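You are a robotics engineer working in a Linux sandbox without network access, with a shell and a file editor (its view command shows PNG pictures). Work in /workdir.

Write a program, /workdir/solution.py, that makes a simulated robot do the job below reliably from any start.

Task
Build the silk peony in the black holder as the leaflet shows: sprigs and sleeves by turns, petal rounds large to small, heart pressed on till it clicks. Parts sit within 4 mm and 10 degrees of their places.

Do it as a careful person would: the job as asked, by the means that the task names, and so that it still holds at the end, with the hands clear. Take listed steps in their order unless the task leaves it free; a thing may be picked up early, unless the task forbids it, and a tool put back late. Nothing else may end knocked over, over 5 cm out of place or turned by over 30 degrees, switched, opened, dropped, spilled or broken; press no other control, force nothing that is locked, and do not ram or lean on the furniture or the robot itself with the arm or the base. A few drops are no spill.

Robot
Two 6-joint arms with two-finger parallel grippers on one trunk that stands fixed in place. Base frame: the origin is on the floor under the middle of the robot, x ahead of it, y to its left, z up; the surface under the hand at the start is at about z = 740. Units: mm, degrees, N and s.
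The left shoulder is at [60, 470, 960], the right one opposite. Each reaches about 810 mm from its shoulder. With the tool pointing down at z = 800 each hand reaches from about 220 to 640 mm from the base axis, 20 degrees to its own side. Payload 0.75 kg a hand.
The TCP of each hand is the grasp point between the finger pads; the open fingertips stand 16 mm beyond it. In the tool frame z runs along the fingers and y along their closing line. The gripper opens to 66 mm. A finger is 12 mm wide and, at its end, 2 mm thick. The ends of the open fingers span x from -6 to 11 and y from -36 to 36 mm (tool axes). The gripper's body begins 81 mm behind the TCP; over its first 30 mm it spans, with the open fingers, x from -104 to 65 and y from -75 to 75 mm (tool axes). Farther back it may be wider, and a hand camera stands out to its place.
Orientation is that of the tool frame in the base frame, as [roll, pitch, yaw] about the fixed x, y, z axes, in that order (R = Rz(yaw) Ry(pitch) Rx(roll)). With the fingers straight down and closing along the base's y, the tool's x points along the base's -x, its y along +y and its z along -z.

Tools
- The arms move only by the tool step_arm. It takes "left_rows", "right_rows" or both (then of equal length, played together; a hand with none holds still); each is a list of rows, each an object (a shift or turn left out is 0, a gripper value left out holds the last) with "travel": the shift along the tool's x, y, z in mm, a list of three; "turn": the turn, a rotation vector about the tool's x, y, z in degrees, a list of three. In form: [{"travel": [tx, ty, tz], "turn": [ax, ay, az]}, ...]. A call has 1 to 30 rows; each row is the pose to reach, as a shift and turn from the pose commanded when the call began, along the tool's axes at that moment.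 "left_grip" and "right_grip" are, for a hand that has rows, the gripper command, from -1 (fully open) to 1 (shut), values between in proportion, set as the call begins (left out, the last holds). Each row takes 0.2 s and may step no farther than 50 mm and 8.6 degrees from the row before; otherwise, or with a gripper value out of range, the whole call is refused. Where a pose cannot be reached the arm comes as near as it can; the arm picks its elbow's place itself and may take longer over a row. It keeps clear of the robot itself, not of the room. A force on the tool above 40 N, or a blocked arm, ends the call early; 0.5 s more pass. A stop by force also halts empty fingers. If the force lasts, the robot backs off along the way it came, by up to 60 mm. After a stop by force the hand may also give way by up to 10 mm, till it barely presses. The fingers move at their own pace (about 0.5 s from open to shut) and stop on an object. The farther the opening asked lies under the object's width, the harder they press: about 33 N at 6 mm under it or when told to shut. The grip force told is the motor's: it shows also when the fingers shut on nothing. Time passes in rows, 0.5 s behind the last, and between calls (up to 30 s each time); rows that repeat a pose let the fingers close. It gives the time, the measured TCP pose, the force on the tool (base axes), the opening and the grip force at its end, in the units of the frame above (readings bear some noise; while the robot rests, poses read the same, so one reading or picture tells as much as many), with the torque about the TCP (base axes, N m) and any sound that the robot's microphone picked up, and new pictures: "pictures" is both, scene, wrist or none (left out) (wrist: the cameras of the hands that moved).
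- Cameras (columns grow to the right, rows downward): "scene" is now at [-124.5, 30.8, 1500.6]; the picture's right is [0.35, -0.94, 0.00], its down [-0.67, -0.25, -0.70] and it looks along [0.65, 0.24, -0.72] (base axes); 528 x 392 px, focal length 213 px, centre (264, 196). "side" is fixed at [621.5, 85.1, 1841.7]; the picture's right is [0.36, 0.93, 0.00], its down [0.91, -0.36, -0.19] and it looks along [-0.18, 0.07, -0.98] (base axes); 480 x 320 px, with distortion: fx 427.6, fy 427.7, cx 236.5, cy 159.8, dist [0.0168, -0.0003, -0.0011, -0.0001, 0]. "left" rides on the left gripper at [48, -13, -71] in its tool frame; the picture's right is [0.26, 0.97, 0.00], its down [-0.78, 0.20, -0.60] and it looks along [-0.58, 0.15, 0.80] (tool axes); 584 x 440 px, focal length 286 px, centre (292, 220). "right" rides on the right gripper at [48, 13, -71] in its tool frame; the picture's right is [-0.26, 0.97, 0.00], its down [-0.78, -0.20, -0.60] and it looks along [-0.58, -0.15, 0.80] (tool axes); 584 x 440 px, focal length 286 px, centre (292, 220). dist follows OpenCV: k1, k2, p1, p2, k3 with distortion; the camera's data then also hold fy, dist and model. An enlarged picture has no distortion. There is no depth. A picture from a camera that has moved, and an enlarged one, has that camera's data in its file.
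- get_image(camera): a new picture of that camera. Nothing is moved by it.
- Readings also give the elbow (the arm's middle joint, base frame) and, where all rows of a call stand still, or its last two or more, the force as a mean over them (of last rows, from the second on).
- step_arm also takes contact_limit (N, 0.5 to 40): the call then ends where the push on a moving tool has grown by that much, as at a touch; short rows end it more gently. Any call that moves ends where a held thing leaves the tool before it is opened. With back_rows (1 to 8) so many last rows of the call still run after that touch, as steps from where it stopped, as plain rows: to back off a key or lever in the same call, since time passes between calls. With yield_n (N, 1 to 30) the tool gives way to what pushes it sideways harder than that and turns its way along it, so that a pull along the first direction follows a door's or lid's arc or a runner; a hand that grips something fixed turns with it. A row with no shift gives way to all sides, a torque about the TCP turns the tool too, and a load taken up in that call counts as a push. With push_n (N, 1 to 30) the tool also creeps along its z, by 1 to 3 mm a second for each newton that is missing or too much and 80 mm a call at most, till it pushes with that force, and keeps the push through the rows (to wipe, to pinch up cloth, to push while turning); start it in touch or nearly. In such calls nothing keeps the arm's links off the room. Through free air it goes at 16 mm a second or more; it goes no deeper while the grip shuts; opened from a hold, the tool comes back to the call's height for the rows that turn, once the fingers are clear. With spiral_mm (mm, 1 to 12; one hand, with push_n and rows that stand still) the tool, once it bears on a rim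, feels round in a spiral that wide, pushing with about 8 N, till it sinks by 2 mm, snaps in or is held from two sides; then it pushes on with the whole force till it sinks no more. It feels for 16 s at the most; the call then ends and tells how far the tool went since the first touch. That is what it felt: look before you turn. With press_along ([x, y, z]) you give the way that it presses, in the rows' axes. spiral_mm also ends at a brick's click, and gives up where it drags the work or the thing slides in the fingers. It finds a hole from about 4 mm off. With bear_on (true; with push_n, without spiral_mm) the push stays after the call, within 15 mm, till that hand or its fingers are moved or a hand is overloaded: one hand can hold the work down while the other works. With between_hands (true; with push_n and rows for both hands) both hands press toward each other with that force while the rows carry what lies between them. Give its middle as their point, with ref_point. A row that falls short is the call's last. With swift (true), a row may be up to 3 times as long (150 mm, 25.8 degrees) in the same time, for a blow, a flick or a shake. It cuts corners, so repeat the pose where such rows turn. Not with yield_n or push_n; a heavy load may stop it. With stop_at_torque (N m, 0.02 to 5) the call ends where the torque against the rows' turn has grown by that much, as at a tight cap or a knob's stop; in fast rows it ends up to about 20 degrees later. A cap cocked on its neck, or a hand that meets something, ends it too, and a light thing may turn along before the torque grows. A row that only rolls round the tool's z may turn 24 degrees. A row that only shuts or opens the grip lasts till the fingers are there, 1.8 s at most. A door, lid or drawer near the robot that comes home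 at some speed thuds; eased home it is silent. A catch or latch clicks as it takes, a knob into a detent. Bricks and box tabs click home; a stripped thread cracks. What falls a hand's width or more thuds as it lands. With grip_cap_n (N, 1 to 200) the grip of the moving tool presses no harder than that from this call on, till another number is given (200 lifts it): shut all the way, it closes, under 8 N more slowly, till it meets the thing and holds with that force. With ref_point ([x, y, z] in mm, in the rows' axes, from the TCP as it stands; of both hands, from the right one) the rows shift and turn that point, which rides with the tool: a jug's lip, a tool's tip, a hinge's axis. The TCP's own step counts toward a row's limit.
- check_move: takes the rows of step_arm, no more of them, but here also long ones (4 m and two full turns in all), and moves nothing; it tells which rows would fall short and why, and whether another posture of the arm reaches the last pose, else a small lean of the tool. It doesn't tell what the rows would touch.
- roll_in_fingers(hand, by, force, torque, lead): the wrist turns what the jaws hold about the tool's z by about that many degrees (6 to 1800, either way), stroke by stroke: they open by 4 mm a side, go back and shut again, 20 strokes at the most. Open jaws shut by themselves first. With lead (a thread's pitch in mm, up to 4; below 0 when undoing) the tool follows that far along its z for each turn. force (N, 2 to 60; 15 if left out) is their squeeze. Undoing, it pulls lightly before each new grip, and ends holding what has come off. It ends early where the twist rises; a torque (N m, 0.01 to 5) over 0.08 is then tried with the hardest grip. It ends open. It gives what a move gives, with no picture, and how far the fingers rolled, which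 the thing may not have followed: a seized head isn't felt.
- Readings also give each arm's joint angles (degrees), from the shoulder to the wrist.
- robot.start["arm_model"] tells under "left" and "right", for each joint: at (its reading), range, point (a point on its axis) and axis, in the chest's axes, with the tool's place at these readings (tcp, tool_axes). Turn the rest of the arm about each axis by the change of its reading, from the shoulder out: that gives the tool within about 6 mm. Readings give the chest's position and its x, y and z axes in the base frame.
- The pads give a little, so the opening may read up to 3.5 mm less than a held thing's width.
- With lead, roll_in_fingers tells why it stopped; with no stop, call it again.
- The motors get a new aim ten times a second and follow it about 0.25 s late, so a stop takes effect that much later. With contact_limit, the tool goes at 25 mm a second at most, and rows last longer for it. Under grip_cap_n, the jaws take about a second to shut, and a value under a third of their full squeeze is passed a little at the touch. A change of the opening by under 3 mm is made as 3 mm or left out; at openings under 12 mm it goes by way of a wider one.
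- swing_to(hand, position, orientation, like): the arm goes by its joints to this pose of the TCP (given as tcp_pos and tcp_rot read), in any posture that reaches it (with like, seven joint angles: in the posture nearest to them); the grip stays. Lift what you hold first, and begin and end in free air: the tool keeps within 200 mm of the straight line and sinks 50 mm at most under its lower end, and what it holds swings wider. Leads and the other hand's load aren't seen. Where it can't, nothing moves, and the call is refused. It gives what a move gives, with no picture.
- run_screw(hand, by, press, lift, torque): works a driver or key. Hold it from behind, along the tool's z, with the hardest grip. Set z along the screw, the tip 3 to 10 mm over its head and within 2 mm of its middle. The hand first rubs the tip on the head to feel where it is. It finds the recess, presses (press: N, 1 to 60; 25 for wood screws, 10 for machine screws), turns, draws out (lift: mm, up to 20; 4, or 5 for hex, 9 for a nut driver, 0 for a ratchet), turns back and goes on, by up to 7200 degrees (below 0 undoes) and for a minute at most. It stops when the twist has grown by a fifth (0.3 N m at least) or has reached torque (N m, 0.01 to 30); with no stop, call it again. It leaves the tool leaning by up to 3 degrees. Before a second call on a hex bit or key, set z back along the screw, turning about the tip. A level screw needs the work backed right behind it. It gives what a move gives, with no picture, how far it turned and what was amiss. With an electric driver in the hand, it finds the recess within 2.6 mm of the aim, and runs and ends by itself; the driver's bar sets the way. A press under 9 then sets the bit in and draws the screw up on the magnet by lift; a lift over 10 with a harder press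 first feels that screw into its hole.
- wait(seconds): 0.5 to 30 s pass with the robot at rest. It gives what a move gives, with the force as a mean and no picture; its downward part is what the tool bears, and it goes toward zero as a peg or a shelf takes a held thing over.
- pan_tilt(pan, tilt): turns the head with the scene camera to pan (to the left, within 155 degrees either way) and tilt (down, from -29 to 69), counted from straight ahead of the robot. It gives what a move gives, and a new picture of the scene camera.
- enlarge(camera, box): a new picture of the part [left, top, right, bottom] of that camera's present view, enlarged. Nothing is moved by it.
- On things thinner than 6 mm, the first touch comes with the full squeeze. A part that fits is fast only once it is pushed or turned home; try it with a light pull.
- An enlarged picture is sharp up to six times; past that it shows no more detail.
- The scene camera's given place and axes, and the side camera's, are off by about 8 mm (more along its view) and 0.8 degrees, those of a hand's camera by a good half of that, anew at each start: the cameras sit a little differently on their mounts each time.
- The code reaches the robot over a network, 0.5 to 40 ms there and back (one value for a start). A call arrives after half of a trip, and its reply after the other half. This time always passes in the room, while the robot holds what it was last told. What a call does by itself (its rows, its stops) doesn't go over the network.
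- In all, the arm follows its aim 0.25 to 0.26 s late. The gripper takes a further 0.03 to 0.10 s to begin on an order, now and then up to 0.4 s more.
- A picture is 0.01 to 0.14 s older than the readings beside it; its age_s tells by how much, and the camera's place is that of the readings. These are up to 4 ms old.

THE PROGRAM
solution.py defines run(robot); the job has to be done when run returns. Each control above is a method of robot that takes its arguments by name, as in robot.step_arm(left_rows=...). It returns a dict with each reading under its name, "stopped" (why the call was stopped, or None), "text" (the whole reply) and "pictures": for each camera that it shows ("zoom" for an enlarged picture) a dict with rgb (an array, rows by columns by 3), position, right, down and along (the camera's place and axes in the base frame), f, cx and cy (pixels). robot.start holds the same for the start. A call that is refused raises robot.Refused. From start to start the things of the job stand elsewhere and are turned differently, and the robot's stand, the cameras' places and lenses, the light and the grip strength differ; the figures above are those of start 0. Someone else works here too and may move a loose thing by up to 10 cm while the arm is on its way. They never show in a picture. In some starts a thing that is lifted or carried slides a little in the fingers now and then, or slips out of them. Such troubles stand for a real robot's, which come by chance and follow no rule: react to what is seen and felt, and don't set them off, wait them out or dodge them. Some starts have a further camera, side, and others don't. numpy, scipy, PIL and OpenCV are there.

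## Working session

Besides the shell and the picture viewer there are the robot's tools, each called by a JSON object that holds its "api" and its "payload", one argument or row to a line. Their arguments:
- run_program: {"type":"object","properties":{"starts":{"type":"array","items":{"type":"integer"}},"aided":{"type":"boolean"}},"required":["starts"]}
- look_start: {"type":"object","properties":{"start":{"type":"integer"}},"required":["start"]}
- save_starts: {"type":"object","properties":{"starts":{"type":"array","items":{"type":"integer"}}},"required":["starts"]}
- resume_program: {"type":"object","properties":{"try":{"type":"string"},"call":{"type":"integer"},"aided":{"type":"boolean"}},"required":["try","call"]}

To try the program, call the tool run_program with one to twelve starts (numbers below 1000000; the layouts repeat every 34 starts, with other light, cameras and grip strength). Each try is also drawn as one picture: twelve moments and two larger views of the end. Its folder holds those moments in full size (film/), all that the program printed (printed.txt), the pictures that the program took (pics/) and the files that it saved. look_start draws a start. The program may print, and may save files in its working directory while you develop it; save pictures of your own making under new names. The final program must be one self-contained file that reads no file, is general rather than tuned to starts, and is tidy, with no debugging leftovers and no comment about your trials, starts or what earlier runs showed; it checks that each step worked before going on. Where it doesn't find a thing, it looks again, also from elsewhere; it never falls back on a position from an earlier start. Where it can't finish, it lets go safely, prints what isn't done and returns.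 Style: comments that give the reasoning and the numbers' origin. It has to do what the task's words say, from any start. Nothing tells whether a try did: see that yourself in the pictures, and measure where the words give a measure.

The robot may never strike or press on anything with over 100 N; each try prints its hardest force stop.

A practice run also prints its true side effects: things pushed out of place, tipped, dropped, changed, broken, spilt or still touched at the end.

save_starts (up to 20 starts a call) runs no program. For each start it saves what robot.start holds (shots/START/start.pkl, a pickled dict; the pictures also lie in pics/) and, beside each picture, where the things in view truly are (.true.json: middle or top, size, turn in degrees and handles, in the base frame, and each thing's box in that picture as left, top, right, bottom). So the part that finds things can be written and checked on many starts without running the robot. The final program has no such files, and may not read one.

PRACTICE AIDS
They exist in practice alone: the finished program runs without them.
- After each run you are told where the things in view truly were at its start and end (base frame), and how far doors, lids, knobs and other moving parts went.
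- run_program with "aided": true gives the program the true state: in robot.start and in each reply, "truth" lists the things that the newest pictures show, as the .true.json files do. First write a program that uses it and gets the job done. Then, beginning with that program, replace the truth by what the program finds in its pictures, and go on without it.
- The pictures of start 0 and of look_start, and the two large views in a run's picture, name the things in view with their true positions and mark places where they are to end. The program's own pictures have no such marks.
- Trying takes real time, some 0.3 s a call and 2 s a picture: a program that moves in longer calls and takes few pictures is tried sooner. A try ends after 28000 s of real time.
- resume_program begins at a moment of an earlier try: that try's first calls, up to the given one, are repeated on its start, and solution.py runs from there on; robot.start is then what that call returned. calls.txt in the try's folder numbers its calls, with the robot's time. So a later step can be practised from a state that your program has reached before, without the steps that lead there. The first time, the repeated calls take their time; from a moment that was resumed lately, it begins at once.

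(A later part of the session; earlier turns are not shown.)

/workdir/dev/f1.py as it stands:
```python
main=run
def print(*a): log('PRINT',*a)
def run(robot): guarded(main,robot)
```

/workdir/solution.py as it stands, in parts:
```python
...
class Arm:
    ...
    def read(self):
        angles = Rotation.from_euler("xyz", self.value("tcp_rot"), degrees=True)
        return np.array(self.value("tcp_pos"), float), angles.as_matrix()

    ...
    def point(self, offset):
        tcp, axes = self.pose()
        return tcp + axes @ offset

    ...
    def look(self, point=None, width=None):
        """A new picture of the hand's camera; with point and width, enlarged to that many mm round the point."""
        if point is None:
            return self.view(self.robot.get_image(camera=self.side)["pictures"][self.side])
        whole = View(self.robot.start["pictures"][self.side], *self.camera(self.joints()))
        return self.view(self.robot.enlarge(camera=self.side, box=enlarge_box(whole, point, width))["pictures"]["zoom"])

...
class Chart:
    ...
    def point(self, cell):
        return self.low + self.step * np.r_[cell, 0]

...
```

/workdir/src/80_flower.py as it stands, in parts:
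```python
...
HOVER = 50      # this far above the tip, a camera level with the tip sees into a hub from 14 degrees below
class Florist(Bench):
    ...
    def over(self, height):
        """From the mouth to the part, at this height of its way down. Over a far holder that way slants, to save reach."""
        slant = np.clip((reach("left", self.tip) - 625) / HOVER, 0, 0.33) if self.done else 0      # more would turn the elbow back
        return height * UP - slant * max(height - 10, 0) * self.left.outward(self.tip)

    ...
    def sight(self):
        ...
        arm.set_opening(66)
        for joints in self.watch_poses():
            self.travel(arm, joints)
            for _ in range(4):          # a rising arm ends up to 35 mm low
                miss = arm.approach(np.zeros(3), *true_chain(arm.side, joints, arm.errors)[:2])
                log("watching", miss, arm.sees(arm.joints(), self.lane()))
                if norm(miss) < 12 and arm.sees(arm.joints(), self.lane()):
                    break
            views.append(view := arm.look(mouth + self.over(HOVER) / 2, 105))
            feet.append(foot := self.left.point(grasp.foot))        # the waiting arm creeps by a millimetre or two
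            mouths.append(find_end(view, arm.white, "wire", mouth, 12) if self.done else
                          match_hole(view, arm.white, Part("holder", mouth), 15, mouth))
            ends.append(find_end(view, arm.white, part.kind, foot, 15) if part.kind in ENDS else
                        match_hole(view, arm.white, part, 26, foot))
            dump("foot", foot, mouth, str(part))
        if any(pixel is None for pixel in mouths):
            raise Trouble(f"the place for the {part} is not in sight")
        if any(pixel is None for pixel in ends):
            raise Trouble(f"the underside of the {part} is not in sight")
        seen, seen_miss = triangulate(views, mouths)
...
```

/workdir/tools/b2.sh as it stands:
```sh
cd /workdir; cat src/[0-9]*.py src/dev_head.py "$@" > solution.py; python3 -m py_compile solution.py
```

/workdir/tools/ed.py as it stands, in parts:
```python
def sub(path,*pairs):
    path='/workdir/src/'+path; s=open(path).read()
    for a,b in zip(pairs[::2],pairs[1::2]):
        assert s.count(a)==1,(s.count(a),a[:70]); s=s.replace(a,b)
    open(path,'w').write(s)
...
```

```bash
cd /workdir && cat src/30_survey.py src/35_close.py
```

```text
# ------------------------------------------------------------------ the kit
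# Sizes in mm, measured on the parts. Every part but the heart has a 5 mm hole through its hub.

CUP_HEIGHT = {122: 13, 112: 23, 98: 28, 84: 29, 70: 27, 56: 23, 42: 19}                 # by the round's width
CUP_RED = {122: 0.06, 112: 0.21, 98: 0.41, 84: 0.67, 70: 1.1, 56: 1.44, 42: 1.2}        # Colours.red near its hub
HUB_HEIGHT = {"round": 7.5, "sprig": 8.5, "sleeve": 22, "calyx": 12, "stamen": 7, "heart": 16, "holder": 40, "stem": 62}
HUB_RADIUS = {"round": 6.5, "sprig": 6.5, "sleeve": 5.5, "calyx": 6.5, "stamen": 6.5, "heart": 6, "stem": 5.5}
STEM_REST, TIP = TABLE + 17, TABLE + 246        # heights of the stem on its rest, and of its tip once it stands

# The leaflet's steps, as kind and width, and the height of the topmost hub after each. The stem's thick foot ends at 72 mm.
STEPS = ([("stem", 0)] + [("sprig", 0), ("sleeve", 0)] * 3 + [("calyx", 0)] + [("round", width) for width in CUP_HEIGHT]
         + [("stamen", 0), ("heart", 0)])
SEATS = TABLE + 72 + np.cumsum([0] + [HUB_HEIGHT[kind] for kind, _ in STEPS[1:]])


class Part:
    """A thing on the table. top is the upper middle of its hub, yaw the direction of its length."""

    def __init__(self, kind, top, yaw=0.0, width=0):
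        self.kind, self.top, self.yaw, self.width = kind, np.array(top, float), yaw, width
        self.axis = UP

    def __str__(self):
        return f"{self.width} mm petal round" if self.width else self.kind

    def lying(self):
        return self.axis[2] < 0.7

    def moved(self, spot, swing):
        """The same part on a spot of the table, turned by swing; lying as it lay, or else upright."""
        part = Part(self.kind, spot + UP * HUB_HEIGHT[self.kind], self.yaw + swing, self.width)
        if self.lying():
            part.axis = turn([0, 0, swing]) @ self.axis
            part.top = spot + UP * HUB_RADIUS[self.kind] + part.axis * HUB_HEIGHT[self.kind]
        return part

    def distance(self, other):
        """From this part's edge to the other's hub."""
        return min(norm((other.top - middle)[:2]) - radius for middle, radius, _ in self.discs())

    def discs(self):
        """What it takes up, as upright cylinders: middle, radius and height of the top."""
        top = self.top
        if self.kind == "round":
            return [(top, self.width / 2, top[2] - HUB_HEIGHT["round"] + CUP_HEIGHT[self.width])]
        if self.kind == "sprig":
            return [(top, 6.5, top[2])] + [(top + way * along * heading(self.yaw), radius, top[2] + 3) for way in (-1, 1)
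                                          for along, radius in ((11, 3), (17, 6), (26, 12), (38, 16), (50, 13), (62, 7))]
        if self.kind == "holder":
            return [(top, 30, top[2]), (top, 50, TABLE + 14)]
        radius, height = {"sleeve": (5.5, 0), "calyx": (16, 0), "stamen": (11, 9), "heart": (8, 0), "stem": (6, 174)}[self.kind]
        if self.lying():
            return [(top - self.axis * along, radius, top[2] + radius) for along in range(-height, HUB_HEIGHT[self.kind], 4)]
        return [(top, radius, top[2] + height)]


# ------------------------------------------------------------------- colours

class Colours:
    """Logarithmic brightness and colour ratios against the table's own colour, which takes out the light's cast."""

    # Hue (the angle of blue/green over red/green) from, to, and least strength of each material.
    KINDS = {"green": (-155, -116, 0.25), "lime": (-116, -92, 0.17), "gold": (-92, -65, 0.42),
             "wood": (-65, -35, 0.2), "pink": (-5, 72, 0.045)}

    def __init__(self, rgb, white, blur=1.0):
        level = np.log((cv2.GaussianBlur(rgb.astype(np.float32), (0, 0), blur) + 6) / (white + 6)).astype(np.float32)
        self.light = level[..., 1]
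        self.red, self.blue = level[..., 0] - level[..., 1], level[..., 2] - level[..., 1]
        self.hue, self.strength = np.degrees(np.arctan2(self.blue, self.red)), np.hypot(self.red, self.blue)

    def __getitem__(self, kind):
        low, high, strength = self.KINDS[kind]
        return (self.hue > low) & (self.hue < high) & (self.strength > strength)


def disc(radius, inner=-1.0):
    """A disc or ring with soft edges; radii in pixels."""
    span = np.arange(-np.ceil(radius), np.ceil(radius) + 1)
    distance = np.hypot(span[:, None], span)
    return (np.clip(radius + 0.5 - distance, 0, 1) * np.clip(distance + 0.5 - inner, 0, 1)).astype(np.float32)


def mean_over(image, kernel):
    return cv2.filter2D(image.astype(np.float32), -1, kernel / kernel.sum(), borderType=cv2.BORDER_REPLICATE)


def grown(mask, radius):
    return cv2.distanceTransform((~mask).astype(np.uint8), cv2.DIST_L2, 5) <= radius


def peaks(score, least, apart):
    """Row and column of the local maxima above least, best first."""
    found = []
    cells = np.argwhere((score > least) & (score == ndimage.maximum_filter(score, 3)))
    for cell in sorted(cells, key=lambda c: -score[tuple(c)]):
        if all(norm(cell - other) > apart for other in found):
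            found.append(cell)
    return found


def blobs(mask, least):
    """The cells of each connected patch of at least so many, largest first."""
    labels = ndimage.label(mask, np.ones((3, 3)))[0]
    found = [np.column_stack(cells) for cells in ndimage.value_indices(labels, ignore_value=0).values()]
    return sorted((cells for cells in found if len(cells) >= least), key=len, reverse=True)


class Chart:
    """A level plane as a grid, rows along x and columns along y, on which pictures are seen from straight above."""

    def __init__(self, low, high, z, step=1.0):
        self.low, self.step = at_height(low, z), step
        x, y = np.meshgrid(np.arange(low[0], high[0], step), np.arange(low[1], high[1], step), indexing="ij")
        self.points, self.shape = np.stack([x, y, np.full(x.shape, z)], -1), x.shape

    def point(self, cell):
        return self.low + self.step * np.r_[cell, 0]

    def cell(self, points):
        return (np.asarray(points)[..., :2] - self.low[:2]) / self.step

    def index(self, points):
        return tuple(np.moveaxis(np.clip(np.rint(self.cell(points)), 0, np.array(self.shape) - 1).astype(int), -1, 0))

    def draw(self, views):
        """The pictures, which share one eye, blended; and where there is any."""
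        total, weights = np.zeros(self.shape + (3,), np.float32), np.zeros(self.shape, np.float32)
        for view in views:
            pixel = view.pixel(self.points).astype(np.float32)
            weight = np.clip(np.minimum(pixel, view.size - 1 - pixel).min(-1), 0, 30) * view.clear(pixel)
            total += cv2.remap(view.rgb.astype(np.float32), pixel, None, cv2.INTER_LINEAR) * weight[..., None]
            weights += weight
        return total / np.maximum(weights, 1e-6)[..., None], weights > 0

    def outline(self, points, eye=None):
        """Mask of the convex outline of points in space, as it appears from eye, or from straight above."""
        if eye is not None:
            points = eye + (points - eye) * (self.low[2] - eye[2]) / np.minimum(points[:, 2:] - eye[2], -10)
        corners = cv2.convexHull(np.rint(self.cell(points)[:, ::-1] * 16).astype(np.int32))
        return cv2.fillConvexPoly(np.zeros(self.shape, np.uint8), corners, 1, shift=4) > 0


def circle(middle, radius, count=24):
    angles = np.arange(count) * 2 * np.pi / count
    return middle + radius * np.column_stack([np.cos(angles), np.sin(angles), np.zeros(count)])


def cylinder(middle, radius, low, high):
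    return np.r_[circle(at_height(middle, low), radius), circle(at_height(middle, high), radius)]


# -------------------------------------------------------------------- survey

class Survey:
    """The parts that the pictures of one eye show, found by colour and shape on a 1 mm chart of the table."""

    def __init__(self, views, white, flower=None):
        self.chart = chart = Chart((190, -570), (890, 680), TABLE + 7)
        self.eye = views[0].place
        rgb, self.seen = chart.draw(views)
        self.colours = colours = Colours(rgb, white)
        if flower is not None:
            self.seen &= ~chart.outline(flower, self.eye)
        # The leaflets show flowers too. They, and the wall, are bright and bluer than the table.
        paper = self.seen & (colours.blue - colours.red > 0.075) & (colours.strength < 0.25) & (colours.light > -0.45)
        self.paper = np.zeros(chart.shape, bool)
        for cells in blobs(~grown(~paper, 1), 5000):
            self.paper[tuple(cells.T)] = True
        self.paper = ndimage.binary_fill_holes(~grown(~grown(self.paper, 25), 22))
        self.open = self.seen & ~self.paper
        self.green = colours["green"] & self.open
        self.parts = []
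        for find in (self.find_rounds, self.find_holder, self.find_sprigs, self.find_stem, self.find_small):
            self.parts += find()

    def point(self, cell, z):
        """The point at height z that appears in this cell."""
        way = self.chart.point(cell) - self.eye
        return self.eye + way * (z - self.eye[2]) / way[2]

    def hides(self, part):
        """Whether a part that was not found would be out of sight, or partly so, where it last stood."""
        outline = self.chart.outline(cylinder(part.top, 20, TABLE, part.top[2]), self.eye)
        found = any(other.kind == part.kind and norm(other.top - part.top) < 25 for other in self.parts)
        return not found and not self.seen[outline].all()

    def find_rounds(self):
        """Pale green hubs in pink. The width is taken across the line of sight, where the cup's height does not add."""
        colours, chart, rounds = self.colours, self.chart, []
        around = mean_over(colours["pink"], disc(18, 12))
        score = mean_over(colours["lime"] | colours["green"], disc(6.5)) * (around > 0.6) * self.open
        for cell in peaks(score, 0.3, 25):
            top = self.point(cell, TABLE + HUB_HEIGHT["round"])
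            pink = np.median(colours.red[chart.index(circle(top, 16))])
            away = azimuth_of(top - self.eye)
            cup = ndimage.label(~grown(~grown(colours.red > min(0.5 * pink, 0.45), 2), 2))[0]
            cells = np.argwhere(cup == np.bincount(cup[chart.index(circle(top, 16))], minlength=2)[1:].argmax() + 1) - cell
            along, across = cells @ heading(away)[:2], cells @ heading(away + 90)[:2]
            across = across[abs(along - 10) < 16]
            if len(across):
                width = 2 * min(-across.min(), across.max()) if abs(across.min() + across.max()) > 20 else np.ptp(across)
                width = min(CUP_RED, key=lambda w: abs(w + 2 - width) / 10 + abs(np.log((abs(pink) + 0.1) / (CUP_RED[w] + 0.1))) / 0.2)
                rounds.append(Part("round", top, width=width))
        return rounds

    def find_holder(self):
        """The brass ring in black."""
        colours = self.colours
        black = (colours.light < -0.8) & (colours.strength < 0.25)
        score = mean_over(colours["gold"], disc(11.5, 6)) * (mean_over(black, disc(28, 16)) > 0.7) * self.open
        return [Part("holder", self.point(cell, TABLE + 40)) for cell in peaks(score, 0.25, 50)[:1]]

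    def find_sprigs(self):
        """Two leaves, about 60 by 30 mm each, that stand out from what is round them."""
        shape = np.zeros((161, 161), np.uint8)
        for column in (42, 118):
            cv2.ellipse(shape, (column, 80), (29, 13), 0, 0, 360, 1, -1)
        kernel = shape / shape.sum()
        band = grown(shape > 0, 11) & ~grown(shape > 0, 5)
        kernel = (kernel - 0.7 * band / band.sum()).astype(np.float32)
        yaws = np.arange(0, 180, 4.0)
        kernels = [ndimage.rotate(kernel, yaw - 90, reshape=False, order=1) for yaw in yaws]
        scores = np.array([cv2.filter2D(self.green.astype(np.float32), -1, turned) for turned in kernels])
        sprigs = []
        for row, column in peaks(scores.max(0), 0.62, 24):
            best = scores[:, row, column].argmax()
            if (np.pad(self.green, 80)[row:row + 161, column:column + 161] * kernels[best]).sum() > 0.6:    # leaves not yet taken
                sprigs.append(Part("sprig", self.point((row, column), TABLE + 7) + 1.5 * UP, yaws[best]))
                for middle, radius, top in sprigs[-1].discs():
                    self.green &= ~self.chart.outline(cylinder(middle, radius + 4, TABLE, top), self.eye)
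        return sprigs

    def find_stem(self):
        """The one long green thing. Its thick foot counts as its hub."""
        thin = self.open & (self.colours.red < -0.1) & (self.colours.blue < -0.1) & grown(self.green, 12)
        for cells in blobs(grown(thin, 4), 1500):
            way = np.linalg.svd(cells - cells.mean(0), full_matrices=False)[2][0]
            along = cells @ way
            if np.ptp(along) > 170 and (cells @ [way[1], -way[0]]).std() < 7:
                if along.mean() < (along.min() + along.max()) / 2:
                    way, along = -way, -along
                end = self.point(cells.mean(0) + way * (along.max() - 4 - along.mean()), STEM_REST)
                stem = Part("stem", end - np.r_[way, 0] * HUB_HEIGHT["stem"])
                stem.axis = -np.r_[way, 0]
                for middle, radius, top in stem.discs():
                    self.green &= ~self.chart.outline(cylinder(middle, radius + 3, top - 12, top), self.eye)
                return [stem]
        return []

    def find_small(self):
        colours, found = self.colours, []
        free = self.open & ~grown(colours["pink"] & (colours.strength > 0.15), 3)
        for part in self.parts:
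            if part.kind in ("round", "holder"):
                free &= ~self.chart.outline(cylinder(part.top, 16, TABLE, part.top[2]), self.eye)
        for kind, mask in (("stamen", colours["gold"]), ("heart", colours["lime"] & (colours.strength > 0.4))):
            score = mean_over(mask & free, disc(9))
            for cell in peaks(score, 0.35, 30)[:1]:
                found.append(Part(kind, at_height(self.point(cell, TABLE + 10), TABLE + HUB_HEIGHT[kind])))
                self.green &= ~self.chart.outline(circle(self.chart.point(cell), 10))
        for cells in blobs(~grown(~(self.green & free), 1), 70):
            kind = "calyx" if np.linalg.svd(cells - cells.mean(0), compute_uv=False)[1] / np.sqrt(len(cells)) > 4.6 else "sleeve"
            height = HUB_HEIGHT[kind]
            found.append(Part(kind, at_height(self.point(cells.mean(0), TABLE + height / 2), TABLE + height)))
        return found


# ------------------------------------------------------------ close pictures

def summit(score, cell, span):
    """The middle of the peak at cell, to a fraction of a cell."""
    near = score[cell[0] - span:cell[0] + span + 1, cell[1] - span:cell[1] + span + 1]
    return np.array(cell) - span + ndimage.center_of_mass(np.maximum(near - 0.9 * near.max(), 0))


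def match_hole(view, white, part, window, middle):
    """Pixel of a dark spot in a ring of the part's colour, within window mm of middle; None if there is none.

    The picture is drawn onto the hub's level face, where the hole is round again."""
    step = 0.25 if window < 15 else 0.4
    chart = Chart(middle - window - 18, middle + window + 18, middle[2], step)
    rgb, seen = chart.draw([view])
    colours = Colours(rgb, white, 0.3 / step)
    hole, rim = (6, 10.5) if part.kind == "holder" else (2.5, 5.2)
    ring = disc(rim / step, (hole + 0.5) / step)
    dark = mean_over(colours.light, disc((hole - 0.2) / step))
    score = mean_over(colours.light, ring) - dark
    red, blue = mean_over(colours.red, ring), mean_over(colours.blue, ring)
    if part.kind == "round":
        cup = mean_over(colours.red, disc(17 / step, 12 / step))
        fits = (blue < -0.08) & (red < cup - 0.04)
        if view.place[2] > middle[2] + 30:      # from above the cup lies all round it, and its colour tells the rounds apart
            fits &= abs(np.log((abs(cup) + 0.2) / (CUP_RED[part.width] + 0.2))) < 0.3
    elif part.kind in ("holder", "stamen"):
        fits = (blue < (-0.3 if part.kind == "stamen" else -0.12)) & (red > 0)      # glare pales the brass
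    else:
        fits = (blue < -0.2) & (red < (0.05 if part.kind == "heart" else -0.15))
    # An edge or a shadow is dark on one side only; a hole is darker than every side of its ring.
    smooth, reach = cv2.GaussianBlur(colours.light, (0, 0), 0.7 / step), (hole + rim) / 2 / step
    least = np.min([ndimage.shift(smooth, way[:2], order=0, mode="nearest") for way in circle(0, reach, 8)], 0) - dark
    fits &= (least > 0.08) & ~grown(~seen, rim / step) & (norm(chart.points - middle) < window)
    if not fits.any():
        return None
    cell = np.unravel_index(np.where(fits, score + least, 0).argmax(), chart.shape)
    return view.pixel(chart.point(summit(score, cell, int(1.5 / step))))


def find_hole(view, white, part, window):
    """Pixel of the hole in the top of a standing part; None unless the view looks well down on it."""
    if view.shows(part.top) and unit(part.top - view.place)[2] < -0.6:
        return match_hole(view, white, part, window, part.top)
    return None


# The ends that are found by their outline: radius at each height, counted from the end.
ENDS = {"wire": ((1.1, 0), (2.1, -2.5), (2.1, -4)), "stem": ((4.5, 0), (5.5, 2), (5.5, 8)),
        "stamen": ((6.5, 0), (6.5, 5)), "heart": ((6, 0), (6, 6))}


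def find_end(view, white, kind, end, window):
    """Pixel of such an end, which is upright: its outline must be filled with its colour, and have none round it."""
    step, sight, length = 0.1, end - view.place, abs(ENDS[kind][-1][1])
    span, across = np.arange(-window - 10, window + 10, step), unit(np.cross(sight, UP))
    points = end + span[:, None, None] * UP + span[:, None] * across
    colours = Colours(cv2.remap(view.rgb, view.pixel(points).astype(np.float32), None, cv2.INTER_LINEAR), white, 1.5)
    if kind in ("stamen", "heart"):
        tint = (colours["gold"] | colours["lime"]) & (colours.strength > 0.4)
    else:
        tint = np.clip(np.minimum(-colours.red, -colours.blue) / 0.15, 0, 1)
    squash = np.array([1, sight[2] / norm(sight[:2])])      # how a level circle appears on this upright plane
    outline = np.concatenate([circle(0, radius)[:, :2] * squash + [0, height] for radius, height in ENDS[kind]])
    rod = cv2.fillConvexPoly(np.zeros((161, 161), np.uint8), cv2.convexHull(np.rint(80 + outline / step).astype(np.int32)), 1) > 0
    near = abs(np.arange(-80, 81) * step)[:, None] < length
    score = mean_over(tint, np.float32(rod & near)) - mean_over(tint, np.float32(grown(rod, 1.5 / step) & ~rod & near))
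    cell = np.unravel_index(np.where(norm(points - end) < window, score, 0).argmax(), score.shape)
    if score[cell] < 0.35:
        return None
    return view.pixel(end + (span[0] + step * summit(score, cell, 5)) @ np.array([UP, across]))


def triangulate(views, pixels):
    """The point that the views show in these pixels, and how far it is from the farthest of their rays."""
    places, rays = np.array([view.place for view in views]), np.array([view.ray(pixel) for view, pixel in zip(views, pixels)])
    across = np.eye(3) - np.einsum("ki,kj->kij", rays, rays)
    point = np.linalg.solve(across.sum(0), np.einsum("kij,kj->i", across, places))
    return point, norm(np.einsum("kij,kj->ki", across, point - places)).max()


# Outlines of the small parts: radius at each height.
PROFILE = {"sleeve": ((5.5, 0), (5.5, 22)), "stem": ((4.5, 0), (5.5, 2), (5.5, 60), (4.5, 62)), "stamen": ((6.5, 0), (11.2, 14.5), (10.4, 15.8)),
           "heart": ((6, 0), (8.2, 11), (8.2, 13.4), (5.8, 15.6), (3, 16.6), (0, 17))}


def fit_outline(views, white, part):
    """Top and axis of a small part, however it lies, from its outline in several views; and the mean miss in mm."""
    shape = np.concatenate([circle(UP * (height - HUB_HEIGHT[part.kind] / 2), radius) for radius, height in PROFILE[part.kind]])
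    middle, ways, reaches, centres = part.top - part.axis * HUB_HEIGHT[part.kind] / 2, circle(0, 1)[:, :2], [], []
    for view in views:
        colours, scale = Colours(view.rgb, white, 1.5), view.focal / view.depth(middle)
        mask = {"stamen": colours["gold"], "heart": colours["lime"] & (colours.strength > 0.4)}.get(part.kind, colours["green"])
        if part.kind == "stamen" and mask.any():        # without its paler reflection in varnished wood
            mask &= colours.strength > 0.53 * np.percentile(colours.strength[mask], 90)
        mask = ~grown(~grown(mask, 0.7 * scale), 0.7 * scale)
        if part.kind == "stem":         # without its wire
            mask &= grown(~grown(~mask, 3.5 * scale), 5 * scale)
        patches = [cells[:, ::-1] for cells in blobs(mask, 50 * scale ** 2)]
        if not patches:
            return None, None, np.inf
        pixels = min(patches, key=lambda pixels: norm(pixels.mean(0) - view.pixel(middle)))
        reaches.append((pixels @ ways.T).max(0))
        centres.append(pixels.mean(0))
    middle = triangulate(views, centres)[0]

    def misses(values):             # place, turn, and the arm's play of some 2 mm between the first view and the last
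        points, play = values[:3] + shape @ turn([*values[3:5], 0]).T, values[5:]
        return np.concatenate([((view.pixel(points + play * (view is views[0])) @ ways.T).max(0) - reach) * view.depth(middle) / view.focal
                               for view, reach in zip(views, reaches)] + [0.3 * play])

    fits = [least_squares(misses, np.r_[middle, start[:2], 0, 0, 0], loss="soft_l1", f_scale=0.4, x_scale=[1, 1, 1, 5, 5, 1, 1, 1], ftol=1e-3)
            for start in [np.ones(2), np.array([178, 1]), *circle(0, 90, 6)]]
    best = min(fits, key=lambda fit: fit.cost)
    axis = turn([*best.x[3:5], 0])[:, 2]
    if part.kind in ("sleeve", "stem") and axis @ (part.axis + 0.1 * UP) < 0:       # their ends are alike
        axis = -axis
    return best.x[:3] + axis * HUB_HEIGHT[part.kind] / 2, axis, abs(best.fun).mean()
```

```bash
cd /workdir && cat src/40_calibrate.py src/50_room.py; cat tools/s.sh tools/f.sh tools/dry.sh; cat tools/dry.py
```

```text
# --------------------------------------------------------------- calibration

FINGER_CORNERS = np.array([[8.7, -32.8, 15.2], [8.7, 32.8, 15.2]])     # the open pads' corners nearest the camera


def find_fingers(arm, views):
    """The fingers are what is dark in all pictures. Gives their mask and the pixels of their tips' corners."""
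    bright = np.sort([view.rgb[..., 1] for view in views], 0)[-2].astype(np.float32)
    limit = 0.25 * np.median(bright[:100]) + 0.75 * np.percentile(bright, 12)
    labels = ndimage.label(bright < 1.3 * limit)[0]
    nominal = View(arm.robot.start["pictures"][arm.side], *arm.mount)
    covered, corners = np.zeros(bright.shape, bool), []
    for corner in FINGER_CORNERS:
        cells = np.argwhere(np.isin(labels, labels[-60:, :120] if corner[1] < 0 else labels[-60:, -120:]) & (labels > 0))
        covered[tuple(cells.T)] = True
        way = unit(nominal.pixel(corner + [1, -np.sign(corner[1]), 1]) - nominal.pixel(corner))
        cells = cells[norm(cells[:, ::-1] - nominal.pixel(corner)) < 70]
        rough = cells[(cells[:, ::-1] @ way).argmax(), ::-1]
        # Eight times enlarged, the outline at half brightness gives the corner to a fraction of a pixel.
        patch = cv2.resize(cv2.getRectSubPix(bright, (13, 13), rough.astype(float).tolist()), None, fx=8, fy=8, interpolation=cv2.INTER_CUBIC)
        inside = (np.argwhere(patch < np.percentile(patch, (8, 70)).mean())[:, ::-1] - 51.5) / 8
        corners.append(rough + inside[inside @ way > (inside @ way).max() - 0.3].mean(0) + 0.6 * way)
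    return grown(covered, 3), np.array(corners)


def adjust(arms, scene, parts, sightings):
    """Bundle adjustment of both arms' errors, the scene camera's and the hubs' places to all sightings of the hubs."""
    # How far off each may be: joint offsets, foot and hand camera of each arm, scene camera, hubs.
    spread = np.r_[np.tile(np.repeat([3, 3, 5, 0.7, 6, 0.6], 3), 2), np.repeat([8, 0.8], 3),
                   np.ravel([[30, 30, 0.1 if part.kind in ("round", "holder") else 6] for part in parts])]
    guess = np.r_[np.zeros(42), np.ravel([part.top for part in parts])]
    columns = [[np.array(column) for column in zip(*seen)] for seen in sightings]

    def misses(values):
        tops, out = values[42:].reshape(-1, 3), []
        for number, (arm, (which, pixels, focal, joints)) in enumerate(zip(arms + [None], columns)):
            if arm:
                errors = values[18 * number:18 * number + 18]
                place, axes = arm.camera(joints, errors)
                hand = View(arm.robot.start["pictures"][arm.side], *arm.camera_on_hand(errors))
                out.append((hand.pixel(FINGER_CORNERS) - arm.corners).ravel() * 2)
            else:
                place, axes = scene[0] + values[36:39], (turn(values[39:42]) @ scene[1])[None]
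            local = ((tops[which] - place)[:, None] @ axes)[:, 0]
            out.append((focal[:, None] * local[:, :2] / local[:, 2:] - pixels).ravel() * 2)     # good to half a pixel
        return np.concatenate(out)

    def fit(start, damped):         # a sighting may be false, so large misses count for less
        return least_squares(lambda values: np.r_[(values - guess) / spread, damped(misses(values))], start, x_scale=spread, ftol=1e-4).x

    values = fit(fit(np.r_[arms[0].errors, arms[1].errors, guess[36:]], lambda miss: miss / (1 + miss ** 2) ** 0.25), np.arcsinh)
    return values, np.median(abs(misses(values))) / 2


def study_poses(arm, marks, count):
    """Joint angles, as unlike each other as can be, that point the camera at the marks from well above the things."""
    found, sight = [], arm.mount[1] @ unit([0, -0.25, 1])
    for mark, swing, tilt, cant, distance in itertools.product(marks, (-70, -35, 0, 35, 70), (-20, -5, 10), (-18, 0, 18), (210, 330)):
        axes = lean(azimuth_of(mark - SHOULDER[arm.side]) + swing, tilt) @ turn([cant, 0, 0])
        tcp = mark - axes @ (sight * distance + arm.mount[0])
        joints, hull = arm.solve(tcp, axes), tcp + np.r_[BODY, [PAD]] @ axes.T
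        if (joints is not None and 30 < joints[2] < 140 and abs(joints[3]) < 70 and joints[4] > 25 and (axes @ sight)[2] < -0.8
                and hull[:, 0].max() < 570 and hull[:, 2].min() > TABLE + 85 and tcp[0] > 260):
            found.append(joints)
    found = np.array(found)
    scaled, chosen = found / found.std(0), [0]
    while len(chosen) < count:
        chosen.append(norm(scaled[:, None] - scaled[chosen]).min(1).argmax())
    rest, tour = list(found[chosen]), [arm.joints()]
    while rest:
        tour.append(rest.pop(norm(np.array(rest) - tour[-1]).argmin()))
    return tour[1:]


def table_colour(views):
    """Most of the middle of the table is bare."""
    drawn = [Chart((340, -250), (640, 450), TABLE, 8).draw([view]) for view in views]
    return np.median(np.concatenate([rgb[seen] for rgb, seen in drawn]), 0)


# ---------------------------------------------------------- keeping the hands clear

PAD = np.array([3.7, 0.0, 15.3])        # middle of the fingertips' 10 mm wide end, as the hand cameras show it
FLOWER_RADIUS = 72                      # half a sprig
SPAN = 720                              # how far from its shoulder a leaning hand still takes things off the table


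def reach(side, points):
    return norm((points - SHOULDER[side])[..., :2])


def shared(points):
    """Whether both hands get there. That patch is small, and all parts from the right have to pass through it."""
    return np.maximum(reach("left", points), reach("right", points)) < SPAN


def finger_points(opening):
    """Points on the fingers, which widen by 16 and 12 degrees and thicken from 10 mm behind their ends on."""
    return np.array([[x, way * (opening / 2 + thick), PAD[2] - back] for back in (0, 3, 6, 10, 15, 20, 27, 35, 45, 55)
                     for x in np.linspace(-1.4 - 0.29 * back, 8.9 + 0.22 * back, 4)
                     for thick in (0, 2.5 + 0.35 * max(0, back - 10)) for way in (-1, 1)])


# The gripper's body is a cross: the fingers' rail along y, and a narrower part along x.
BODY = np.array([[x, y, z] for x in np.linspace(-104, 65, 8) for y in np.linspace(-75, 75, 7) for z in (-81, -112, -145)
                 if abs(y) < 30 or abs(x) < 35] + [[48, -13, -62], [48, 13, -62]])


def arm_points(arm, joints, hand):
    """The hand's points (tool axes) and points round the forearm in the base frame, for each set of joint angles."""
    tcp, axes, wrist, elbow = true_chain(arm.side, np.atleast_2d(joints), arm.errors)
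    spine = wrist[:, None] + (elbow - wrist)[:, None] * np.linspace(0, 0.8, 9)[:, None]
    forearm = (spine[:, :, None] + 40 * np.r_[np.eye(3), -np.eye(3)]).reshape(len(tcp), -1, 3)
    return np.concatenate([tcp[:, None] + hand @ axes.transpose(0, 2, 1), forearm], 1)


class Room:
    """How high things stand on the table, cell by cell of the survey's chart."""

    def __init__(self, survey):
        self.chart = chart = survey.chart
        colours = survey.colours
        bare = survey.open & (colours.strength < 0.14) & (colours.light > -0.7)
        even = (abs(colours.blue - colours.red) < 0.08) & (ndimage.gaussian_gradient_magnitude(colours.light, 1.5) < 0.02)
        self.table = chart.outline(chart.points[tuple(blobs(~grown(~(bare & even), 6), 1)[0].T)])
        # Things may be put where there is no wood, even under a part. The table's edge shows up to 25 mm too near.
        wood = ~grown(~grown(~grown(~(colours["wood"] & survey.open), 1), 13), 12)
        self.spare = ~grown(~self.table, 25) & ~wood
        other = self.table & survey.open & ~bare
        for part in survey.parts:
            for middle, radius, top in part.discs():
                other &= ~chart.outline(cylinder(middle, radius + 5, TABLE, top + 4), survey.eye)
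        # Bare wood is the flat pin board or the stem's rest; what else is there is taken to be 40 mm high.
        self.fixed = np.where(grown(~grown(~other, 2), 3), TABLE + 9, TABLE)
        self.fixed[other & grown(~grown(~(other & ~colours["wood"]), 5), 20)] = TABLE + 40
        for cells in blobs(survey.paper, 3000):
            sheet = np.zeros(chart.shape, bool)
            sheet[tuple(cells.T)] = True
            sheet &= self.table[np.maximum(sheet.argmax(0) - 15, 0), np.arange(chart.shape[1])]      # it stands on the table
            if (colours.strength[sheet] > 0.3).sum() > 0.004 * sheet.sum():   # printed, so no wall: 235 mm high, leaning back a little
                self.fixed = np.maximum(self.fixed, TABLE + np.minimum(5 * np.cumsum(sheet, 0) * sheet, 235))
        self.fixed[[0, -1]] = self.fixed[:, [0, -1]] = TABLE

    def heights(self, discs):
        heights = self.fixed.astype(np.float32)
        for middle, radius, top in discs:
            mask = self.chart.outline(circle(middle, radius))
            heights[mask] = np.maximum(heights[mask], top)
        return Heights(self.chart, heights)


class Heights:
    def __init__(self, chart, heights):
        self.chart, self.exact = chart, heights
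        self.wide = cv2.dilate(heights, (disc(16) > 0.5).astype(np.uint8))     # nothing slips between points 25 mm apart

    def gap(self, points, exact=False):
        """Least height of the points over what stands below them, or distance from the robot's trunk."""
        gaps = points[..., 2] - (self.exact if exact else self.wide)[self.chart.index(points)]
        trunk = np.maximum(points[..., 0] - 80, abs(points[..., 1]) - 300)
        beam = np.maximum(points[..., 0] - 140, points[..., 2] - 990)       # it carries the shoulders
        return np.min([gaps, trunk, beam], 0).min(-1)


def clearance(arm, other, heights):
    """A function that gives, for sets of joint angles, the arm's room to the things and to the other arm."""
    hand = np.r_[BODY, finger_points(arm.opening())[::5], arm.load]
    obstacle = cKDTree(arm_points(other, other.joints(), np.r_[BODY, finger_points(other.opening()), other.load])[0])

    def room_at(joints):
        points = arm_points(arm, joints, hand)
        return np.minimum(heights.gap(points), obstacle.query(points, distance_upper_bound=80)[0].min(-1) - 15)

    return room_at


def plan_path(start, goal, room_at):
    """Corners in joint space of a free way from start to goal, by random trees from both ends; None if none is found."""

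    def advance(a, b):
        # A rising arm sags up to 20 mm under its command, so 35 mm are kept; near an end, where it is slow, less.
        joints = np.linspace(a, b, int(abs(b - a).max() / 2) + 2)
        from_end = np.minimum(norm(joints[:, :3] - start[:3]), norm(joints[:, :3] - goal[:3]))
        free = (room_at(joints) > np.minimum(5 + 2 * from_end, 35)) | (from_end < 2.5)
        return b if free.all() else joints[max(0, free.argmin() - 2)]

    def grow(tree, target):
        way = min(tree, key=lambda way: norm((way[-1] - target) * weights))
        tree.append(way + [advance(way[-1], target)])
        return tree[-1]

    def shorten(way):
        corners = [way[0]]
        while len(way) > 1:
            way = way[next((k for k in range(len(way) - 1, 1, -1) if advance(way[0], way[k]) is way[k]), 1):]
            corners.append(way[0])
        return corners

    random, weights = np.random.default_rng(0), np.array([1, 1, 1, 0.3, 0.5, 0.2])
    if advance(start, goal) is goal:
        return [goal]
    trees, ways = ([[start]], [[goal]]), []
    for count in range(600):
        target = start + (goal - start) * random.uniform() + random.normal(size=6) * [15, 20, 20, 5, 10, 5]
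        first = grow(trees[count % 2], np.clip(target, np.r_[JOINT_LOW[:4], 15, JOINT_LOW[5]], JOINT_HIGH))
        second = grow(trees[1 - count % 2], first[-1])
        if second[-1] is first[-1]:
            ways.append(shorten(second + first[-2::-1] if count % 2 else first + second[-2::-1]))
            if len(ways) == 8:
                break
    return min(ways, key=lambda way: norm(np.diff(way, axis=0) * weights).sum())[1:] if ways else None


# -------------------------------------------------------------------- grasps

# Height of the fingertips over the part's underside, its width there, the opening to come down with, and the squeeze.
# The calyx's sepals leave only the top of its hub free, and a hard squeeze wedges the fingers on them.
# The stamen ring is held by its filaments.
GRIP = {"round": (3.8, 13, 21, 200), "sprig": (3.5, 13, 22, 200), "sleeve": (11, 11, 24, 200), "calyx": (8.5, 13, 18, 12),
        "stamen": (10, 21, 30, 10), "heart": (11, 16, 27, 200), "stem": (52, 11, 36, 200)}
STEEPEST = {70: 30, 84: 34, 98: 40, 122: 55}        # the most that fingers in a cup can lean without touching its rim; else 43
# The two smallest cups leave no room for fingers round their hubs. They are held by the rim, 9 mm up the fingers.
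OUTSIDE = {42: (18, 40, 54, 10), 56: (22, 54, 66, 10)}


class Grasp:
    """The fingers close level, leaning by tilt toward yaw; their point offset (tool axes) comes to point."""

    def __init__(self, part, yaw, tilt):
        self.yaw, self.tilt, self.axes = yaw, tilt, lean(yaw, tilt)
        self.height, self.width, self.opening, self.force = OUTSIDE.get(part.width, GRIP[part.kind])
        axis, self.point = part.axis, part.top - part.axis * (HUB_HEIGHT[part.kind] - self.height)
        if part.lying():                # the fingertips reach past its axis, as far as the table lets them
            self.offset = PAD - [0, 0, 5 if part.kind == "stem" and self.point[2] > STEM_REST - 4 else 2]
            if part.kind == "sleeve" and axis @ self.axes[:, 2] > 0:
                axis = -axis
        elif part.width in OUTSIDE:
            self.offset = PAD - [0, 0, 9]
        else:                           # the lower corner of a leaning fingertip stays close to that height
            drop = 0.7 if part.kind == "calyx" else 1.8
            self.offset = PAD + [np.sign(tilt) * np.clip(5.2 - drop / max(abs(np.sin(np.radians(tilt))), 0.1), 0, 3), 0, 0]
        self.tcp = self.point - self.axes @ self.offset
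        # A toppled part can be taken in one way only, so the fingers may then brush a leaf, which is charted 3 mm too high.
        self.room = -5 if part.lying() and part.kind != "stem" else 0.5
        self.up = unit(self.axes.T @ axis * [1, 0, 1])      # the part's axis and the middle of its underside, in tool axes
        self.foot = self.offset - self.up * self.height

    def upright(self, yaw, askew=0):
        """Tool axes that hold the part upright, or leaning by askew with the hand."""
        return lean(yaw, np.degrees(np.arctan2(-self.up[0], -self.up[2])) + askew)


# summary of a batch
cd /workdir; for d in runs/$1_*; do echo "== $d: $(grep -c gripped $d/log.txt) grips, last $(grep confirm $d/log.txt | tail -1 | cut -d' ' -f4-)"; grep -E "TROUBLE|Error|Trouble:|DONE|PRINT|HEARD|SHORT|NOT" $d/log.txt | grep -v 'raise ' | cut -c1-${3:-150} | tail -n ${2:-8}; done
# f.sh run from to [exclude] [width]
cd /workdir; awk -v a=$2 -v b=$3 '/^[0-9]+ [0-9]+s/{on=($1>=a && $1<=b)} on' runs/$1/log.txt | grep -v -E "${4:-watch|enter|above|led|confirm|survey}" | cut -c1-${5:-200}
cd /workdir; export OMP_NUM_THREADS=1 OPENBLAS_NUM_THREADS=1
echo "$@" | tr ' ' '\n' | timeout 570 xargs -P2 -n1 timeout 200 python3 -W ignore tools/dry.py 2>&1 | cut -c1-200
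# dry.py layouts...: the whole plan on a perfect robot
exec(open('/workdir/tools/env.py').read())
import pickle,time,os,traceback
VERB=os.environ.get('V')
LOG=[]
def log(*a):
    LOG.append(a)
    if VERB and a[0] in('relocate','blocked','TROUBLE','gripped','watch'): print('  ',*a)
def dump(*a): pass
class Rec: n=0
class Mock:
    Refused=KeyError
    def __init__(s,start): s.start=start; s.r=dict(start,text='heard: snap',stopped=None); s.width=13; s.calls=0
    def set(s,side,p,a):
        q=inverse(side,p,a,np.delete(s.r[side+'_joint angles'],2))
        s.r=dict(s.r); s.r[side+'_tcp_pos']=p; s.r[side+'_tcp_rot']=Rotation.from_matrix(a).as_euler('xyz',degrees=True); s.r[side+'_joint angles']=np.insert(q,2,0)
    def step_arm(s,**k):
        s.calls+=1
        for side in('left','right'):
            if side+'_rows' in k:
                p=np.array(s.r[side+'_tcp_pos']); a=Rotation.from_euler('xyz',s.r[side+'_tcp_rot'],degrees=True).as_matrix(); row=k[side+'_rows'][-1]
                s.set(side,p+a@row['travel'],a@turn(row['turn']))
                if side+'_grip' in k: s.r[side+'_gripper_width']=(1-k[side+'_grip'])*33 or s.width
        return s.r
    def swing_to(s,hand,position,orientation,like):
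        s.set(hand,np.array(position),Rotation.from_euler('xyz',orientation,degrees=True).as_matrix()); return s.r
Arm.look=lambda *a:None
class Dry(Florist):
    def press(s,*a): pass
    def inspect(s,arm,part,views):
        if hasattr(part,'lie'):
            part.axis=part.lie; part.top=at_height(part.top,TABLE+HUB_RADIUS[part.kind])+part.axis*HUB_HEIGHT[part.kind]/2; del part.lie
    def take(s,arm,part,grasp):
        s.robot.width=grasp.width; s.takes+=1; s.tilts.append(grasp.tilt); return super().take(arm,part,grasp)
    def sight(s):
        s.right.set_opening(66)
        for j in s.watch_poses(): s.travel(s.right,j)
        return s.mouth()
    def confirm(s):
        for arm in s.arms: s.park(arm)
    def scene_views(s): s.confirm()
    def survey(s,v): pass
def dry(n):
    global B
    parts,room,start=pickle.load(open(f'/workdir/states/{n}.pkl','rb')); LOG.clear()
    B=Dry(Mock(start)); B.takes=0; B.tilts=[]; B.confirm(); B.parts,B.room=parts,room; t=time.time(); out='ok'
    if n=='15': B.find('stamen')[0].lie=unit([-0.34,-0.87,0.37])
    try:
        while B.done<len(STEPS): B.attempt(B.step)
    except Trouble as e: out=f'FAIL at {B.done}: {e}'
    print(n,out,'takes',B.takes,'draws',sum(a[0]=='draw' for a in LOG),'blocked',sorted({str(a[1])[:5] for a in LOG if a[0]=='blocked'}),'troubles',[str(a[1]) for a in LOG if a[0]=='TROUBLE'][:1],'tilt>33:',sum(t>33 for t in B.tilts),f'{time.time()-t:.0f}s',flush=True)
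if __name__=='__main__':
    for n in sys.argv[1:]: dry(n)
```

```bash
cd /workdir && cat tools/ed.py && sh tools/dry.sh 0 5 12 15 21 31
```

```text
def sub(path,*pairs):
    path='/workdir/src/'+path; s=open(path).read()
    for a,b in zip(pairs[::2],pairs[1::2]):
        assert s.count(a)==1,(s.count(a),a[:70]); s=s.replace(a,b)
    open(path,'w').write(s)
def between(path,a,b,new):
    path='/workdir/src/'+path; s=open(path).read(); assert s.count(a)==1,(s.count(a),a)
    i=s.index(a); j=s.index(b,i+1) if b else len(s); open(path,'w').write(s[:i]+new+s[j:])
5 ok takes 25 draws 0 blocked [] troubles [] tilt>33: 0 26s
0 ok takes 25 draws 0 blocked ['42 mm', '70 mm'] troubles [] tilt>33: 3 28s
12 ok takes 24 draws 1 blocked ['70 mm'] troubles [] tilt>33: 3 29s
15 ok takes 25 draws 0 blocked ['sprig'] troubles [] tilt>33: 3 33s
21 ok takes 25 draws 1 blocked ['70 mm', 'stame'] troubles [] tilt>33: 3 32s
31 ok takes 26 draws 0 blocked [] troubles [] tilt>33: 16 31s
```

```bash
cd /workdir && python3 - <<'E'
exec(open('tools/ed.py').read())
sub('80_flower.py','''            views.append(view := arm.look(mouth + self.over(HOVER) / 2, 105))
            feet.append(foot := self.left.point(grasp.foot))        # the waiting arm creeps by a millimetre or two
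''','''            feet.append(foot := self.left.point(grasp.foot))        # the waiting arm creeps by a millimetre or two
            views.append(view := arm.look((mouth + foot) / 2, 130 if self.setbacks else 110))
''')
E
sh tools/b2.sh dev/f1.py && wc -l solution.py
```

```text
1732 solution.py
```

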